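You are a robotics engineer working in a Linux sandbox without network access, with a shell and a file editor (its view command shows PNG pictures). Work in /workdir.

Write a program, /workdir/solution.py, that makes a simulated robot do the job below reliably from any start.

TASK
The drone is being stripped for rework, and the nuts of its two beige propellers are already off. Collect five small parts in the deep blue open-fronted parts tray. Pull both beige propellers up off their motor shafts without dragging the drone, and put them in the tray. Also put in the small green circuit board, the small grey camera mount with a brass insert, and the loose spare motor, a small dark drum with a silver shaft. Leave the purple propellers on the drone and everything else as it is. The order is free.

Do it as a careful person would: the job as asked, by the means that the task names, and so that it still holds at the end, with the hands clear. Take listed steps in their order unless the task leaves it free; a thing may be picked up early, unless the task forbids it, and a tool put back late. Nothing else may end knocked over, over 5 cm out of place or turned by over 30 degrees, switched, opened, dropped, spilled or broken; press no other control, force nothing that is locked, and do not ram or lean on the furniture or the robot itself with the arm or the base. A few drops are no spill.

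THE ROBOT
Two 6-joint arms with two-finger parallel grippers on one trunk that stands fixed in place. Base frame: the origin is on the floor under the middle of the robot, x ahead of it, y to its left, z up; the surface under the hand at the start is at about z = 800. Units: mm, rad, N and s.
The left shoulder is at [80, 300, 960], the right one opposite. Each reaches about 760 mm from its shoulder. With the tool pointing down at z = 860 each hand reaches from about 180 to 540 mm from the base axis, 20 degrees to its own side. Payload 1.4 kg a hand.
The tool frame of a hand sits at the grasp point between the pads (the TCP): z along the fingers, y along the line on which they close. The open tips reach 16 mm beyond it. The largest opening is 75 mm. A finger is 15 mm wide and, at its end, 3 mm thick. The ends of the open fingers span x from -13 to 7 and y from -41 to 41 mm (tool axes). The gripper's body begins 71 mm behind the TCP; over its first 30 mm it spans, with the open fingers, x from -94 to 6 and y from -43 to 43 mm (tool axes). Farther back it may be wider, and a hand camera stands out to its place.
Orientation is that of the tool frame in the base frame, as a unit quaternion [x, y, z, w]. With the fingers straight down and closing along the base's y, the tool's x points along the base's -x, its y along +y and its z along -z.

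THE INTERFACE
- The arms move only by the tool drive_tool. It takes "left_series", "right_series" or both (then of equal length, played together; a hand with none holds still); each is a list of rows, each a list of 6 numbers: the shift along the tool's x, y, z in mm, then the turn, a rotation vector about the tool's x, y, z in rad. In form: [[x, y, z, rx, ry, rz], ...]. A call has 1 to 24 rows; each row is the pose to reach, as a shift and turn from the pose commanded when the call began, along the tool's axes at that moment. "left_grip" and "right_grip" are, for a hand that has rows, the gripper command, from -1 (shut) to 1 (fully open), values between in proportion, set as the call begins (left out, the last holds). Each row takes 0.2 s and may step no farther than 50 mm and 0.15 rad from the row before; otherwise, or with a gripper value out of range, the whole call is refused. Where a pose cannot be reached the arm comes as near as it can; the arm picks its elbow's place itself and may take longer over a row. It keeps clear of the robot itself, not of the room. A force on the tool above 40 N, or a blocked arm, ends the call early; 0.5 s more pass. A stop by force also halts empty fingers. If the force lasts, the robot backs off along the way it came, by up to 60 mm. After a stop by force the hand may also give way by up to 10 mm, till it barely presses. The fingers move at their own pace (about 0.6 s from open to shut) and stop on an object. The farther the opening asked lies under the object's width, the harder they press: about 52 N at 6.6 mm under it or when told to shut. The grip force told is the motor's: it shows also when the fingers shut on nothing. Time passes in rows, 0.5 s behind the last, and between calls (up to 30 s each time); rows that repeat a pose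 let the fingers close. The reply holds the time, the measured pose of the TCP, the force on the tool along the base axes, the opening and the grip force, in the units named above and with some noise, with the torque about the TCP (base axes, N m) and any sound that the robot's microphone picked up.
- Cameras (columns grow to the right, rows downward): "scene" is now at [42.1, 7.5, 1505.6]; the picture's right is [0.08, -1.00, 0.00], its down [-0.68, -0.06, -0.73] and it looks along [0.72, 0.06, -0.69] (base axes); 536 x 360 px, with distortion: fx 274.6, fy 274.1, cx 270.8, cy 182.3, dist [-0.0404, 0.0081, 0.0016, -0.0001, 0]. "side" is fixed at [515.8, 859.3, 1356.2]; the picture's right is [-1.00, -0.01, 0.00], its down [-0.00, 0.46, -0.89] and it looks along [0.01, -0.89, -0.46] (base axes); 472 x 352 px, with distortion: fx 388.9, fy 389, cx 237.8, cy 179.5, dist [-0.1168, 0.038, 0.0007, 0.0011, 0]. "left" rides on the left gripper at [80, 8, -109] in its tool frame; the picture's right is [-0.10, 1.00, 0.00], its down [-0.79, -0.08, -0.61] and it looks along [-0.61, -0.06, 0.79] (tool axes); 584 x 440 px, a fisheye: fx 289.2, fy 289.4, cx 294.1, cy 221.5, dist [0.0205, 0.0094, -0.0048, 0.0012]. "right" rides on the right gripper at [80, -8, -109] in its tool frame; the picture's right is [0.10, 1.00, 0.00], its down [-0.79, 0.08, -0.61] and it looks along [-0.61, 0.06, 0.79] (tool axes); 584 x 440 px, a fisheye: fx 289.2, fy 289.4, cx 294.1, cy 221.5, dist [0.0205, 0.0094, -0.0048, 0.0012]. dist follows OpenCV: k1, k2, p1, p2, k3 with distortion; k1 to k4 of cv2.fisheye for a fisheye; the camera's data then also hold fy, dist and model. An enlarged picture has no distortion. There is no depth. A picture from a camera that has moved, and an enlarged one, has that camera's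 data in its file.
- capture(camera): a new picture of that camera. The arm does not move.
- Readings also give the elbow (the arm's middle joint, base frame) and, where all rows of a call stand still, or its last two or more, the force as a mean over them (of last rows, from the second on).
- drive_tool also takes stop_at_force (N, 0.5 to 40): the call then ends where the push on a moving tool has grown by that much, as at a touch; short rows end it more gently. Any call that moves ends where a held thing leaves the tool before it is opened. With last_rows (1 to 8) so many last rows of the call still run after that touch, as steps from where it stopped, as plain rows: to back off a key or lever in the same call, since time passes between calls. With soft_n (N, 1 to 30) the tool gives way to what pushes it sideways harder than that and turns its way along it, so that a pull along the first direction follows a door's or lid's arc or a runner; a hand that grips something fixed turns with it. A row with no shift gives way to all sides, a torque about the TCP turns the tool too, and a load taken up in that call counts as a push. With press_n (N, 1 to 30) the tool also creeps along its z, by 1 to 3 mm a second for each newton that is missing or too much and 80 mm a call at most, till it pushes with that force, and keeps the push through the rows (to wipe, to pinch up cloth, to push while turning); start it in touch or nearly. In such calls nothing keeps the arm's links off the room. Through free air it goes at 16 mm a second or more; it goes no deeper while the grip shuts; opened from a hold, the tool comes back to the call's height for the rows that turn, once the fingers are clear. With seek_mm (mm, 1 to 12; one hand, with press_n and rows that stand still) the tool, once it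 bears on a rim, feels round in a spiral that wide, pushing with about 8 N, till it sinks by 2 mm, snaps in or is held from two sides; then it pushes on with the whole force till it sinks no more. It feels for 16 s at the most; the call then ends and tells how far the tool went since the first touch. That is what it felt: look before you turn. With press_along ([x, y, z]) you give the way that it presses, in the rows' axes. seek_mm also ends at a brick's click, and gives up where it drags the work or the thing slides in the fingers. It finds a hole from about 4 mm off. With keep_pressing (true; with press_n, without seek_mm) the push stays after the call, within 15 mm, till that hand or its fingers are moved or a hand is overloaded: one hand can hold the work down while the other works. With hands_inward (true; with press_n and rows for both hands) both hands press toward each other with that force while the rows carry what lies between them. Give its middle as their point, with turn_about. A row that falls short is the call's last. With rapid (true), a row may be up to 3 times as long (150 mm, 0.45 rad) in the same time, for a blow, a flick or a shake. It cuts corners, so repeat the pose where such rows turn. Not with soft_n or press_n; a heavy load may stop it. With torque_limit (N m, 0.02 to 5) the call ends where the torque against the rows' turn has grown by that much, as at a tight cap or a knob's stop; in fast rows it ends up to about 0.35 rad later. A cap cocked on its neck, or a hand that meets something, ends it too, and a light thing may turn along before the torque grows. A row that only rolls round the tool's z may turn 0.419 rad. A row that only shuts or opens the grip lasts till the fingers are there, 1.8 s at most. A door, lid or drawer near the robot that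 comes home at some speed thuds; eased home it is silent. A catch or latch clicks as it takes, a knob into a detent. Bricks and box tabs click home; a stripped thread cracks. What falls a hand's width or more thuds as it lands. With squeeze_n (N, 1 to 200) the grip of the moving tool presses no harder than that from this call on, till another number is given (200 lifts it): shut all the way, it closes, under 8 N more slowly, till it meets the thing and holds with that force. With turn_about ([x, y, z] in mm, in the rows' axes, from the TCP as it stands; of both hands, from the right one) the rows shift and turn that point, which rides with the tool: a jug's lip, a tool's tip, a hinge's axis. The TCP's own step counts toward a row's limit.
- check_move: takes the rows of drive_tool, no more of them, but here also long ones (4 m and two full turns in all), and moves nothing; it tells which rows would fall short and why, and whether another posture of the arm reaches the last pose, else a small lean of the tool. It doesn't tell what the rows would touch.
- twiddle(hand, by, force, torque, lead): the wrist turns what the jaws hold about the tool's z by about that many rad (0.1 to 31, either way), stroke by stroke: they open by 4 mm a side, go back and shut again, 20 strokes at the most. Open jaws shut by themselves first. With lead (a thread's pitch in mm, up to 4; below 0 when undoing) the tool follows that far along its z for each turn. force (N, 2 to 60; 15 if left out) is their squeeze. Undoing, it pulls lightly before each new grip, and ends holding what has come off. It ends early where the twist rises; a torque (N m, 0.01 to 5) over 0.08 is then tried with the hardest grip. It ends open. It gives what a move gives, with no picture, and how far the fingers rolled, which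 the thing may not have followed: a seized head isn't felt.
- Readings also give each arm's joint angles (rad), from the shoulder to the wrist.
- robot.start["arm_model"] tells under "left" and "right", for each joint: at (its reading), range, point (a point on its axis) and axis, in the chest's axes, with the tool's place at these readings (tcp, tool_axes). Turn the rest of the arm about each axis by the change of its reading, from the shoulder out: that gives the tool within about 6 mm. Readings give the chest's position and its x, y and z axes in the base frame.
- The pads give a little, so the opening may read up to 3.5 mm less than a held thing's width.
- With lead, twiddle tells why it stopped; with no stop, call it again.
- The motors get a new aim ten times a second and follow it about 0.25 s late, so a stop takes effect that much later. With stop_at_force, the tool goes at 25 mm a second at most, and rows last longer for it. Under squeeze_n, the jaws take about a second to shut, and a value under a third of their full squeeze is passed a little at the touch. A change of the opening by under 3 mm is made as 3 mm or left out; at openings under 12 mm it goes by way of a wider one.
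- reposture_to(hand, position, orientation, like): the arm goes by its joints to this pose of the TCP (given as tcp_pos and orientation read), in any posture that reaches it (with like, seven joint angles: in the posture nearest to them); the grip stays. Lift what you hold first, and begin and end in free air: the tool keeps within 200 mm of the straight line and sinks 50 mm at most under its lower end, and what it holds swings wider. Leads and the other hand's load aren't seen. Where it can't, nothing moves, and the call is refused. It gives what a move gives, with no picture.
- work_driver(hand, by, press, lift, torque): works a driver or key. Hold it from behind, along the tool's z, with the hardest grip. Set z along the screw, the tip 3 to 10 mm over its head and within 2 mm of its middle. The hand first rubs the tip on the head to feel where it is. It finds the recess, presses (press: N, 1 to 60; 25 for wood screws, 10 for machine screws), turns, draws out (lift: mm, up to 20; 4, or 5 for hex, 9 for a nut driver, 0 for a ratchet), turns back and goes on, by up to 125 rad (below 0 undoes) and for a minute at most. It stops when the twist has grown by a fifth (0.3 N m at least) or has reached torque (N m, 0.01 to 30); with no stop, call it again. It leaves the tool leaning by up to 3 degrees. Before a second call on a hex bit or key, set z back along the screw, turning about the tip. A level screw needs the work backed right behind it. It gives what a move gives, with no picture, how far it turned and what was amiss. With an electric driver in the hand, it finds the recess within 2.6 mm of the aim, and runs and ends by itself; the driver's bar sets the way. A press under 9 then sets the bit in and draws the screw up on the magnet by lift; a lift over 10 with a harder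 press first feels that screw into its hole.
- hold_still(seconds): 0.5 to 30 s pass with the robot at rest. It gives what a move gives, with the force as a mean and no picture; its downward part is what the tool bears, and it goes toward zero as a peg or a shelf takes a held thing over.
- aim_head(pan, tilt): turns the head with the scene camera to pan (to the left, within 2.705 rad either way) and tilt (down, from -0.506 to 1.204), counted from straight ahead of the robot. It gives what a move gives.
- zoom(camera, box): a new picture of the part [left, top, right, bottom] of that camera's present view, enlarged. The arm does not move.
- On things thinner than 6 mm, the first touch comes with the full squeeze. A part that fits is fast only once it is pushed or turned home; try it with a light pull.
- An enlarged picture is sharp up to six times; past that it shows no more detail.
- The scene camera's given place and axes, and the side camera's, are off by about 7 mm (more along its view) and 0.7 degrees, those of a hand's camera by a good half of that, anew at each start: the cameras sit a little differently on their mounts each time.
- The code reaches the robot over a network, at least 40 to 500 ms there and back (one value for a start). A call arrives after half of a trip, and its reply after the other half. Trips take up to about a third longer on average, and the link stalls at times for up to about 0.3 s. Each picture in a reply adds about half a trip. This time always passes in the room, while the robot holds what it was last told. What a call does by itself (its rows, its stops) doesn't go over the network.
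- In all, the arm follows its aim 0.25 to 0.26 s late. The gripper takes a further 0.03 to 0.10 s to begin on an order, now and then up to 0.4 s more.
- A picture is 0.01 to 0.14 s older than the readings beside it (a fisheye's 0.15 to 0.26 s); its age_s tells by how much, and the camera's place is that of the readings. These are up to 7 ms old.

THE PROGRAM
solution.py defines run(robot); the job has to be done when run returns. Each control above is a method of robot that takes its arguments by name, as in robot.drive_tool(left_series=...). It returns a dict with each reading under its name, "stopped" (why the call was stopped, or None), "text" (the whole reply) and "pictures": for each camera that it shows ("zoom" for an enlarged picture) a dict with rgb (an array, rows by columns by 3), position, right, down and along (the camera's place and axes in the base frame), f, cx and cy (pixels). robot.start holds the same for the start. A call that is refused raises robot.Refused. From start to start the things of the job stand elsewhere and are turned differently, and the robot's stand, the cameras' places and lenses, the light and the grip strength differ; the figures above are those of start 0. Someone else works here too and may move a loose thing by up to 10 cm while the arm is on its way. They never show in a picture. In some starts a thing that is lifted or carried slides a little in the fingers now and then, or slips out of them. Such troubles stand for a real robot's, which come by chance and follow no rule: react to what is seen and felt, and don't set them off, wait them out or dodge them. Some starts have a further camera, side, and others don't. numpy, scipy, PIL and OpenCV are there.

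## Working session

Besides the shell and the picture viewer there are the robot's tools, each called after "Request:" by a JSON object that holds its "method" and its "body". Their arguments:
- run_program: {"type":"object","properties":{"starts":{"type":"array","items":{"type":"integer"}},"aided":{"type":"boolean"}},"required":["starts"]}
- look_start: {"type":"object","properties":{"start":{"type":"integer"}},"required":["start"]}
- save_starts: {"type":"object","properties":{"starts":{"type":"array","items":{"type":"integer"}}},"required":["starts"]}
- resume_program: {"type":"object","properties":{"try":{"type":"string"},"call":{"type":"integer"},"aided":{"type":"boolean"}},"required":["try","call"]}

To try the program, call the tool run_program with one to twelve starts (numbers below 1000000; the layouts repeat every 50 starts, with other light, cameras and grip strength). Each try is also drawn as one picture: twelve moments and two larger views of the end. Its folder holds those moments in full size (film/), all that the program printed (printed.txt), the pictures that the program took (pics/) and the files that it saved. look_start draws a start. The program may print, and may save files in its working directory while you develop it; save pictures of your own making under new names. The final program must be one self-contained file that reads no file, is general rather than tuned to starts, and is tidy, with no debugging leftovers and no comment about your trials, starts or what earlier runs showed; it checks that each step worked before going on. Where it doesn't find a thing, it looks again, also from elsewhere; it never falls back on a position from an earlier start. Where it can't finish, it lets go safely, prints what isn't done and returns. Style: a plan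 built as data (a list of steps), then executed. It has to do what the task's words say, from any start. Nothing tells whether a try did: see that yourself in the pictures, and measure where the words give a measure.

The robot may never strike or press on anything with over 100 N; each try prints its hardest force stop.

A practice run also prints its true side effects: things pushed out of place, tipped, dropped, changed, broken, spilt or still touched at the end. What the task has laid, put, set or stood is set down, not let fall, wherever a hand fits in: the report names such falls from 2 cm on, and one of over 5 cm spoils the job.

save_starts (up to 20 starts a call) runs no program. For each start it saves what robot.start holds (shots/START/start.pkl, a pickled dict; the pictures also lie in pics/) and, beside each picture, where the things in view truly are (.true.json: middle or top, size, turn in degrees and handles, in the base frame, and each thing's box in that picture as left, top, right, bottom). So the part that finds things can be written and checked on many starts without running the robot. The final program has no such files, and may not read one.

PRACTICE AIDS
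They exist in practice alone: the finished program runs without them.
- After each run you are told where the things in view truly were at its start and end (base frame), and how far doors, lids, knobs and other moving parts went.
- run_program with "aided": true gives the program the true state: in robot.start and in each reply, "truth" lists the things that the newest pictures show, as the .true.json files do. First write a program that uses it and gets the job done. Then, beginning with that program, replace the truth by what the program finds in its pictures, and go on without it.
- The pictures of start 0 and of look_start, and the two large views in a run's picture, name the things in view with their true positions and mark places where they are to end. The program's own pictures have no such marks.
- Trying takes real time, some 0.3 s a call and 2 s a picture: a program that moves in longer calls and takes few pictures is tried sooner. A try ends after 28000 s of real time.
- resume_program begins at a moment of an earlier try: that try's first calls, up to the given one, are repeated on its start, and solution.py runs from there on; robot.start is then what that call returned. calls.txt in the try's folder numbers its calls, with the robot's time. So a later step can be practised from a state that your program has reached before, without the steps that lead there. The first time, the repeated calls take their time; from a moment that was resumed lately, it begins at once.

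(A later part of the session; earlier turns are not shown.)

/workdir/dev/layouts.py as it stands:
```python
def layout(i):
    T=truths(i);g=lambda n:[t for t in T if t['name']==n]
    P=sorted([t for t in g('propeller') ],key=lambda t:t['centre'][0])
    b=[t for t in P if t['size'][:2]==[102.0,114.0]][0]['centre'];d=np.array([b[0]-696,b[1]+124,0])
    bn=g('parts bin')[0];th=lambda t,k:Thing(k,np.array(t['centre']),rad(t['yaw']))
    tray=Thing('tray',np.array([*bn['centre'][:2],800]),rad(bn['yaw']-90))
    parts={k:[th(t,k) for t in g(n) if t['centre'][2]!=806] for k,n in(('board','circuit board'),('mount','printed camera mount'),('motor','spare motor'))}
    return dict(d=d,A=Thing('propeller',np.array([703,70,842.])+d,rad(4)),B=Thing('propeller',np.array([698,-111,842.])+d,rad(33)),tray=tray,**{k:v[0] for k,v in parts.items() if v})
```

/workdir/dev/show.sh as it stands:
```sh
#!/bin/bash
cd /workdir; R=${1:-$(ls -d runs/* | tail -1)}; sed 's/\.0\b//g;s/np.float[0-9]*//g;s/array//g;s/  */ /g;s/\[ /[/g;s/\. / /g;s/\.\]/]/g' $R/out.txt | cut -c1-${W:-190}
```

View /workdir/view/g.png

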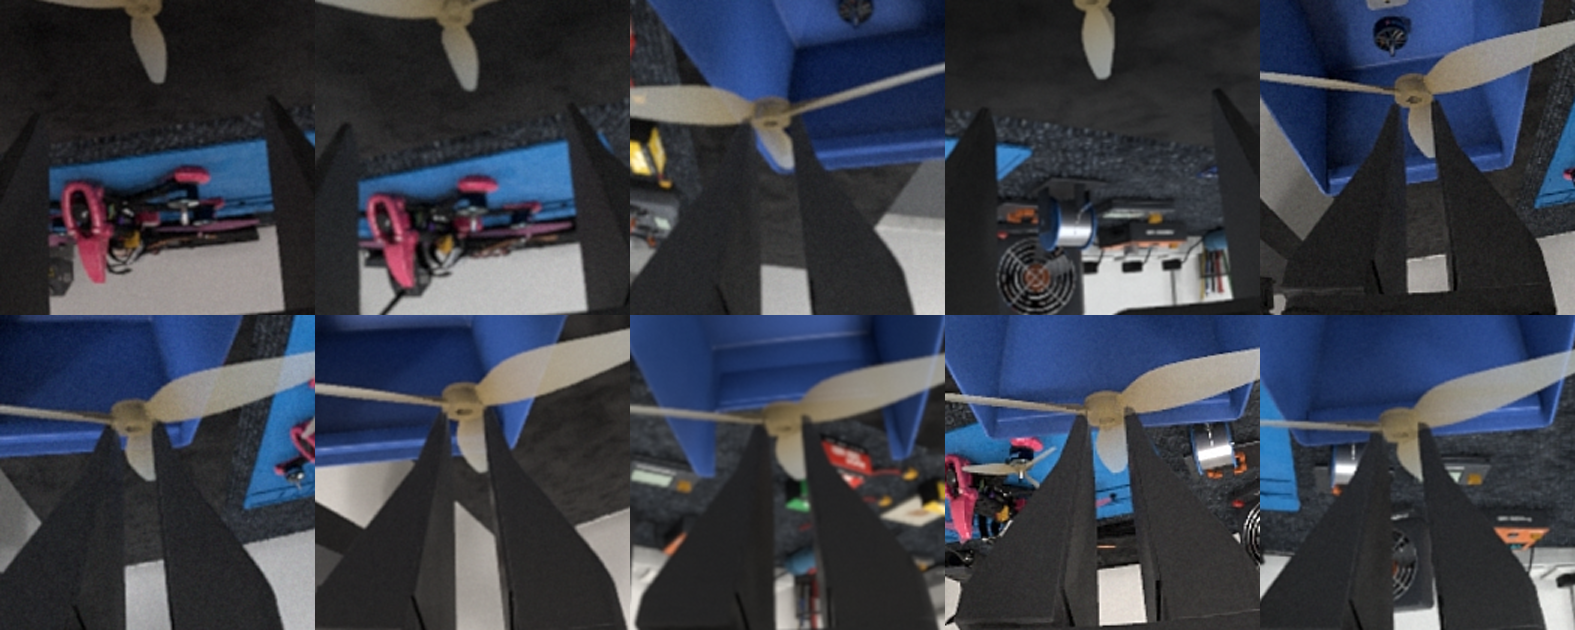

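```bash
cd /workdir && cat dev/t29.py | head -60; for s in 54 66 55 76; do echo "== $s"; W=150 dev/show.sh runs/027_start$s | awk '/second propeller/{f=1} f' | grep "grip prop\|down\|shut\|seen prop" | head -24; done
```

```text
exec(open('/workdir/dev/lib.py').read());exec(open('/workdir/dev/layouts.py').read())
def on_blade(spin,radius,sweep,flip):
    blade=heading(0);chord=-heading(spin*np.pi/2)*np.cos(BLADE_PITCH)-UP*np.sin(BLADE_PITCH)
    y,z=flip*np.cross(chord,blade),np.cos(sweep)*chord-np.sin(sweep)*blade
    R=np.array([np.cross(y,z),y,z]).T
    return Pose(radius*blade+UP*3.5-R@[-1,0,5],R)
def best(load,level,sign=1,want=10):
    spots=level_grid((-96,97),(-56,57),0,8.0).reshape(-1,1,3)
    walls=Room(tray_boxes(Thing("tray",UP*BENCH)));walls.boxes=walls.boxes[1:]
    ends,rest=hand_shape(14,sign);balls=np.vstack([load,ends,rest]);res=[]
    for half,yaw,lean,side in itertools.product((0,np.pi),rad([-30,-15,0,15,30]),rad(np.arange(-45,46,15)),rad([-36,-28,-20,20,28,36])):
        R=tool_axes(half+yaw,lean,side)
        if abs((R@level)[2])<0.55: continue
        p=balls[:,:3]@R.T;n=len(load)+len(ends)
        lift=TRAY_FLOOR-p[:n,2].min()
        if (p[n:,2]-balls[n:,3]).min()+lift<TRAY_FLOOR+8: continue
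        fall=p[:len(load),2].mean()+lift-TRAY_FLOOR-3.5
        res.append((fall,half,yaw,lean,side,p+UP*lift))
    out={}
    for fall,half,yaw,lean,side,p in sorted(res,key=lambda r:r[0]):
        if half in out: continue
        pts=p+spots
        gap=walls.gaps(np.c_[pts.reshape(-1,3)+UP*BENCH,np.tile(balls[:,3],len(spots))]).reshape(len(spots),-1).min(1)
        if gap.max()>want: out[half]=(round(fall),*np.degrees([yaw,lean,side]).round().astype(int).tolist(),spots[gap.argmax(),0,:2].astype(int).tolist(),round(gap.max()),int((gap>want).sum()))
        if len(out)==2: break
    return out
for radius in(42,32):
  for sweep in(-60,-45,-30,-15,0,15,30,45):
    for flip in(1,-1):
        h=on_blade(1,radius,rad(sweep),flip);load=as_balls(h.local(PARTS['propeller'].shape))
        o=best(load,h.R.T@UP);print(radius,sweep,flip,'hubx',round(h.local(np.zeros(3))[0]),o.get(0),o.get(np.pi),flush=True)
== 54
[209] set down at [396.5 490.5 825.5] pitch 32 tilt 13
[228] grip propeller left lean 35 13 75 40
[230] seen propeller (([-0.2, -1.3, 0 ]), 0, 0.92)
[232] seen propeller (([0.9, 1.1, 0 ]), 0, 1)
[234] down [0.2 0.9 0.3] T[447, 487, 804, -59, 0]
[235] shut 6.3 [-4.5 0.3 2.2] T[444, 484, 804, -65, 9]
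[247] grip propeller left lean 35 13 75 34
[249] seen propeller (([0.2, -0.8, 0 ]), 0, 0.94)
[251] seen propeller (([0.7, 0.7, 0 ]), 0, 1.02)
[253] down [-0.5 0.6 0.8] T[444, 485, 804, -65, 0]
[254] shut 6.6 [-5.2 -0.3 3.2] T[443, 482, 803, -70, 7]
[266] grip propeller left lean 35 13 75 34
[268] seen propeller (([0.4, -0.6, 0 ]), 0, 0.95)
[270] seen propeller (([0.5, 0.3, 0 ]), 0, 1.02)
[272] down [-0.3 -0.2 0.3] T[443, 482, 804, -70, 0]
[273] shut 6.3 [-5.8 -0.4 3.2] T[443, 480, 803, -75, 7]
[285] grip propeller left lean 35 13 75 34
[287] seen propeller (([0.6, -0.8, 0 ]), 0, 1.01)
[289] seen propeller (([0.5, 0.5, 0 ]), 0, 1.07)
[291] down [0.3 0.1 0.5] T[443, 480, 804, -75, 0]
[292] shut 6.3 [-5 -0 2.8] T[441, 478, 803, -82, 7]
[304] grip propeller left lean 35 13 75 34
[306] seen propeller (([0.5, -0.7, 0 ]), 0, 1.02)
[308] seen propeller (([0.4, 0.3, 0 ]), 0, 1.01)
== 66
[243] set down at [389.3 437.7 824.6] pitch 33 tilt 13
[262] grip propeller left lean 35 13 75 40
[264] seen propeller (([0.2, -1.1, 0 ]), 0, 1.07)
[266] seen propeller (([0.9, 1.1, 0 ]), 0, 1.01)
[268] down [0 -0.5 0.7] T[447, 435, 804, -66, 0]
[269] shut 6.5 [-4.7 -1.4 2.9] T[446, 431, 803, -71, 7]
[281] grip propeller left lean 35 13 75 34
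[283] seen propeller (([0.9, -0.7, 0 ]), 0, 1.05)
[285] seen propeller (([0.4, 0.6, 0 ]), 0, 1.01)
[287] down [0.2 0.2 0.5] T[445, 431, 804, -71, 0]
[288] shut 6.5 [-4.3 -1.7 2.7] T[444, 426, 803, -76, 7]
[300] grip propeller left lean 35 13 75 34
[302] seen propeller (([0.9, -0.8, 0 ]), 0, 1.04)
[304] seen propeller (([0.4, 0.6, 0 ]), 0, 1.04)
[306] down [0.2 0.1 0.9] T[443, 426, 804, -75, 0]
[307] shut 6.1 [-6.6 -1 2.1] T[443, 422, 804, -81, 9]
[319] grip propeller left lean 35 13 75 34
[321] seen propeller (([0.9, -0.6, 0 ]), 0, 1.04)
[323] seen propeller (([0.5, 0.4, 0 ]), 0, 1.03)
[325] down [1.3 -0.8 -0.6] T[442, 422, 804, -81, 0]
[326] shut 6.5 [-4.5 -1.7 3.5] T[441, 419, 803, -86, 7]
[338] grip propeller left lean 35 13 75 34
[340] seen propeller (([1.2, -0.7, 0 ]), 0, 1.05)
[342] seen propeller (([-0.1, 0.4, 0 ]), 0, 1.01)
== 55
[226] set down at [426.5 530.5 825.5] pitch 32 tilt 13
[245] grip propeller left lean 35 13 75 40
[247] seen propeller (([0.5, -1.3, 0 ]), 0, 0.86)
[249] seen propeller (([0.4, 1.3, 0 ]), 0, 0.95)
[251] down [-0.7 0.3 0.5] T[494, 531, 804, -58, 0]
[252] shut 6 [-6.1 -0.6 2.6] T[493, 527, 804, -63, 8]
[264] grip propeller left lean 35 13 75 34
[266] seen propeller (([0.2, -0.7, 0 ]), 0, 0.88)
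[268] seen propeller (([0.7, 0.9, 0 ]), 0, 0.97)
[270] down [-0.3 0.3 0.8] T[493, 528, 804, -63, 0]
[271] shut 11.2 [-3.7 -0.5 2.5] T[494, 522, 803, -76, 2]
== 76
[231] set down at [451 563.2 823.3] pitch 34 tilt 13
[249] grip propeller left lean 35 13 75 40
[251] seen propeller (([0.8, -2 , 0 ]), 0, 1.03)
[253] seen propeller (([0 , 1.2, 0 ]), 0, 1.05)
[255] down [-0.4 0.6 0.2] T[502, 531, 804, -91, 0]
[256] shut 5.4 [-6.2 1.1 0.7] T[500, 530, 804, -98, 11]
[268] grip propeller left lean 35 13 75 35
[270] seen propeller (([-1.1, 0.1, 0 ]), 0, 0.86)
[272] seen propeller (([-0.5, 0.6, 0 ]), 0, 0.82)
[274] down [0.2 -0.2 0.3] T[500, 530, 804, -97, 0]
[275] shut 12.5 [0.3 1 0.2] T[500, 526, 804, -104, 0]
```

```bash
cd /workdir && for s in 50 51 52 53 54 55 56 57 66 69 75 76; do W=150 dev/show.sh runs/027_start$s | grep -B1 "\] tray " | grep -v "^--" | sed 's/\[[0-9]*\] //;s/fix left//' | paste - - | cut -c1-130; done | head -75
```

```text
 [-2.4 -3.9 1.3 -0.5 -0.5 0.4] 57	tray (([-5., -1., 0]), (1.1), (0.881)) [-16 0 25.5]
 [-0.6 -0.2 1.8 -0.2 0.8 -0.2] 101	tray (([-3.5, 0.2, 0 ]), (-0.4), (0.875)) [-64 0 22.6]
 [0.4 -2.2 -0.3 -0.3 0 0.1] 109	tray (([-1.6, -2.5, 0 ]), (0.4), (0.866)) [24 0 20]
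 [0.1 -1.2 0.1 -0.2 0 -0.1] 44	tray (([-3.3, -3.4, 0 ]), (-1.7), (0.855)) [8 -8 50.1]
 [-3.2 -0.5 3.5 0 0.6 0.4] 46	tray None [8 -8 58.6]
 [1 0.2 0.6 -0 -0.3 0.1] 47	tray None [8 -8 58.6]
 [-1.5 1.3 4.6 -0.1 0.7 0.4] 55	tray None [8 -8 58.6]
 [0.3 -0.6 1 -0.2 -0 -0 ] 145	tray (([-2.7, 0.8, 0 ]), (0.4), (0.908)) [-64 0 26.7]
 [-1 -3 -0.3 -0.5 -0 0 ] 150	tray (([0.1, 1.8, 0 ]), (0.3), (0.953)) [0 0 22.1]
 [-2.2 -2.3 0.8 0.4 0.1 0.3] 213	tray (([-1.3, -0.3, 0 ]), (0.4), (0.937)) [40 0 20]
 [-1.1 -1.8 0.8 -0 0.1 0.2] 81	tray (([1.1, 5.1, 0 ]), (0.6), (0.956)) [16 -8 46]
 [0.5 0 -1.1 0.3 -0.1 0.2] 69	tray (([-1.9, -0.8, 0 ]), (-0.1), (0.908)) [16 -8 54.4]
 [-1.1 3.5 1.2 0.2 -0.9 0 ] 371	tray (([-2.8, -3.1, 0 ]), (0.3), (0.875)) [-72 0 22.1]
 [-0.9 -0.2 0.6 -0.1 0.1 -0.3] 409	tray (([-3.6, -4.1, 0 ]), (0.3), (0.869)) [-16 0 21.6]
 [0.1 -1.4 0 -0.2 0.4 -0.3] 213	tray (([-3.2, -3 , 0 ]), (0.9), (0.902)) [32 0 21.9]
 [1.1 -2.4 0.3 -0.7 0.6 -0.2] 225	tray None [64 0 38.1]
 [-0.5 0.9 0.3 0.1 0.2 0.4] 199	tray None [64 0 30.2]
 [-0.2 0.2 0.3 0 0.1 0.2] 186	tray None [64 0 30.2]
 [0.1 -1.2 1.1 0.1 -0.6 0.2] 240	tray (([-2.5, 0 , 0 ]), (1), (0.859)) [-40 0 47.4]
 [-0.3 -5 -2.3 -0.6 0.2 -0.4] 183	tray (([0.1, -0.2, 0 ]), (-0.1), (0.934)) [-56 0 23.4]
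 [1.6 -2.7 -0.1 -0.1 -0 -0.2] 205	tray (([-0.5, -1.3, 0 ]), (0.7), (0.915)) [-56 0 27.2]
 [-0.7 -0.7 -1 -0.1 0.2 -0.1] 240	tray (([-0.3, -4.4, 0 ]), (0.3), (0.937)) [-16 0 25.2]
 [0.1 -1.6 0.6 -0.1 -0.1 0.2] 258	tray (([-2.9, 1.5, 0 ]), (1.2), (0.873)) [32 0 39.5]
 [-0.4 -0.6 -0.2 -0.2 -0.2 -0.1] 345	tray (([-0.6, 0.2, 0 ]), (-1.2), (0.889)) [8 -8 43.5]
 [2.1 -0.7 1.3 -0.1 -0 0.2] 383	tray (([-2.3, 2 , 0 ]), (-0.1), (0.866)) [-64 0 28.3]
 [1.3 -3 1.5 -0.9 -0.2 0.1] 360	tray (([-0.4, -0.4, 0 ]), (0.3), (0.874)) [56 0 28.3]
 [1.7 -0.6 -1.1 -0.1 -0.5 -0.3] 438	tray (([-5.8, 1.1, 0 ]), (0.6), (0.864)) [-16 0 27.9]
 [-0.8 -1.1 0.1 -0.2 -0.2 -0.3] 233	tray (([-1.9, 0.6, 0 ]), (1.6), (0.843)) [-32 0 49.9]
 [-1.6 2.7 -0.6 0.8 0.4 -0.1] 279	tray (([-1.1, -1.2, 0 ]), (0.4), (0.856)) [-24 0 56.8]
 [0.2 -0.3 0.1 -0.1 -0.4 0 ] 332	tray (([-2.5, 0 , 0 ]), (-0.5), (0.898)) [-72 0 23.4]
 [0.3 -1.4 0.3 -0.3 -0.3 -0.1] 396	tray (([-3 , 1.2, 0 ]), (-0.5), (0.889)) [-16 0 27.2]
 [-1.4 -0.1 -0.6 0.1 0.4 -0.2] 457	tray (([0.1, 0.8, 0 ]), (0.8), (0.867)) [24 0 25]
 [-0.9 -0.8 -0.5 -0.1 0.4 -0.6] 329	tray (([0.1, 0.4, 0 ]), (-0.2), (0.844)) [-32 0 51.4]
 [0.9 0.7 -0.2 0.1 -0.1 0 ] 395	tray (([-2.4, -3.8, 0 ]), (-0.2), (0.859)) [32 0 46.9]
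 [0.1 -1.1 1.1 -0.2 -0.2 -0.3] 245	tray (([3.3, -0.2, 0 ]), (0.2), (0.841)) [80 0 20]
 [-0.1 -1.5 0.8 -0.3 -0.2 -0.1] 218	tray (([0.5, 2.5, 0 ]), (0.2), (0.888)) [8 0 23.1]
 [-0.3 -1.6 0.1 -0.2 -0.1 -0.2] 200	tray (([-2.8, 4.2, 0 ]), (0.1), (0.877)) [40 0 27.2]
 [-0.1 -0.7 1 0.1 -0.3 -0.1] 194	tray (([-1.4, 0.1, 0 ]), (0.5), (0.862)) [-16 0 32.5]
 [-0 0.3 0.2 0.2 -0.3 -0 ] 200	tray (([0.3, -1.6, 0 ]), (1.4), (0.871)) [-16 0 40.6]
 [0.4 -0.9 -0.2 -0.2 -0.1 0.1] 366	tray (([-2.4, -0.6, 0 ]), (3), (0.867)) [0 0 24]
 [0.5 -2.5 0.7 -0.4 -0.1 -0.3] 305	tray (([-2.8, 2 , 0 ]), (1.8), (0.864)) [64 0 28.3]
 [0.3 -0.7 -0.6 0 0.2 -0.3] 446	tray (([-5 , 0.4, 0 ]), (1.8), (0.874)) [24 0 41.1]
 [-1 -0.6 -0.5 -0.2 0.2 -0.1] 366	tray (([-2.2, -3.7, 0 ]), (1.7), (0.865)) [-24 0 40.4]
 [-1 1 0.4 0.2 0.1 -0 ] 247	tray (([2.2, -1.9, 0 ]), (2.1), (0.907)) [-24 8 48.5]
 [-0 -3.1 1.5 -0.9 -0.2 0.2] 122	tray (([-2.3, -0.2, 0 ]), (0.1), (0.896)) [8 0 22.6]
 [-0.3 -2.8 -1.1 -0.4 -0 0.1] 288	tray (([2.3, -1.7, 0 ]), (0.3), (0.835)) [72 0 20]
 [0.8 -1.6 0.2 -0.2 -0.4 -0.1] 225	tray (([2.6, 0.2, 0 ]), (-0.6), (0.86)) [48 0 38.7]
 [0.4 -1.7 0.8 -0.3 -0.3 -0.1] 81	tray (([-0.6, 1.1, 0 ]), (-0.4), (0.953)) [-16 0 40.5]
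 [1.4 -0.4 -0.5 -0 -0.5 0.1] 99	tray (([-1 , 0.5, 0 ]), (0.9), (0.88)) [-16 0 48.7]
 [1.4 -2.5 1.2 -0.4 -0.5 -0.2] 269	tray (([-0.6, 1.4, 0 ]), (-0), (0.882)) [-72 0 23.4]
 [0.9 -1.4 1.6 -0.1 -0.4 -0.1] 307	tray (([-1 , 2.4, 0 ]), (0.5), (0.847)) [-24 0 22.9]
 [-0.9 -0.5 1 -0.3 -0.6 -0.1] 213	tray (([-1 , -2.1, 0 ]), (0.3), (0.883)) [16 0 20]
 [-0.4 -1.3 1.2 -0.7 -0.4 -0.1] 278	tray (([-4.5, 1.3, 0 ]), (1.1), (0.844)) [32 8 41.4]
 [-0.5 -1 0.7 -0.8 -0.2 -0 ] 304	tray (([-5 , 0.8, 0 ]), (1.4), (0.834)) [32 8 49.9]
 [-2.4 -5.5 0.3 -1.2 -0.4 -0.1] 427	tray (([-1.4, -1.1, 0 ]), (1.7), (0.862)) [-16 0 25.5]
 [2.2 -1.7 1.6 -0.4 -0.7 -0.2] 317	tray (([-1.9, 0.9, 0 ]), (1.2), (0.859)) [64 0 22.7]
 [-0.4 -0 -0.6 -0 -0.1 -0.2] 324	tray (([-1.6, -0.6, 0 ]), (1.4), (0.893)) [24 0 24]
 [-0.4 -0.1 -0.4 -0 -0.4 0.1] 412	tray (([0.9, -0.3, 0 ]), (1.5), (0.871)) [8 8 50.1]
 [-2.9 -1.9 0.6 -0.6 0.3 -0.3] 290	tray (([-0.2, -3.9, 0 ]), (-0.3), (0.819)) [80 0 20]
 [0.5 0.5 2.5 -0 0.4 0 ] 69	tray None [-16 0 26.4]
 [0.9 1.5 0.1 0.3 -0.2 0.3] 70	tray None [-16 0 26.4]
 [0.2 -0.1 -0.4 0.1 -0 0 ] 66	tray None [-16 0 26.4]
 [-0.7 -2 0 -0.4 -0 -0.3] 233	tray (([0.1, -0.7, 0 ]), (0.1), (0.877)) [24 0 20]
 [1.7 -1.3 -0.5 -0.3 -0.9 -0.2] 82	tray (([-2.3, -4.9, 0 ]), (-1.5), (0.885)) [40 -8 43.2]
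 [2.3 1.2 0.9 0.2 -0.4 0.3] 100	tray (([-4.9, 0.1, 0 ]), (-0.5), (0.933)) [-16 0 48.2]
```

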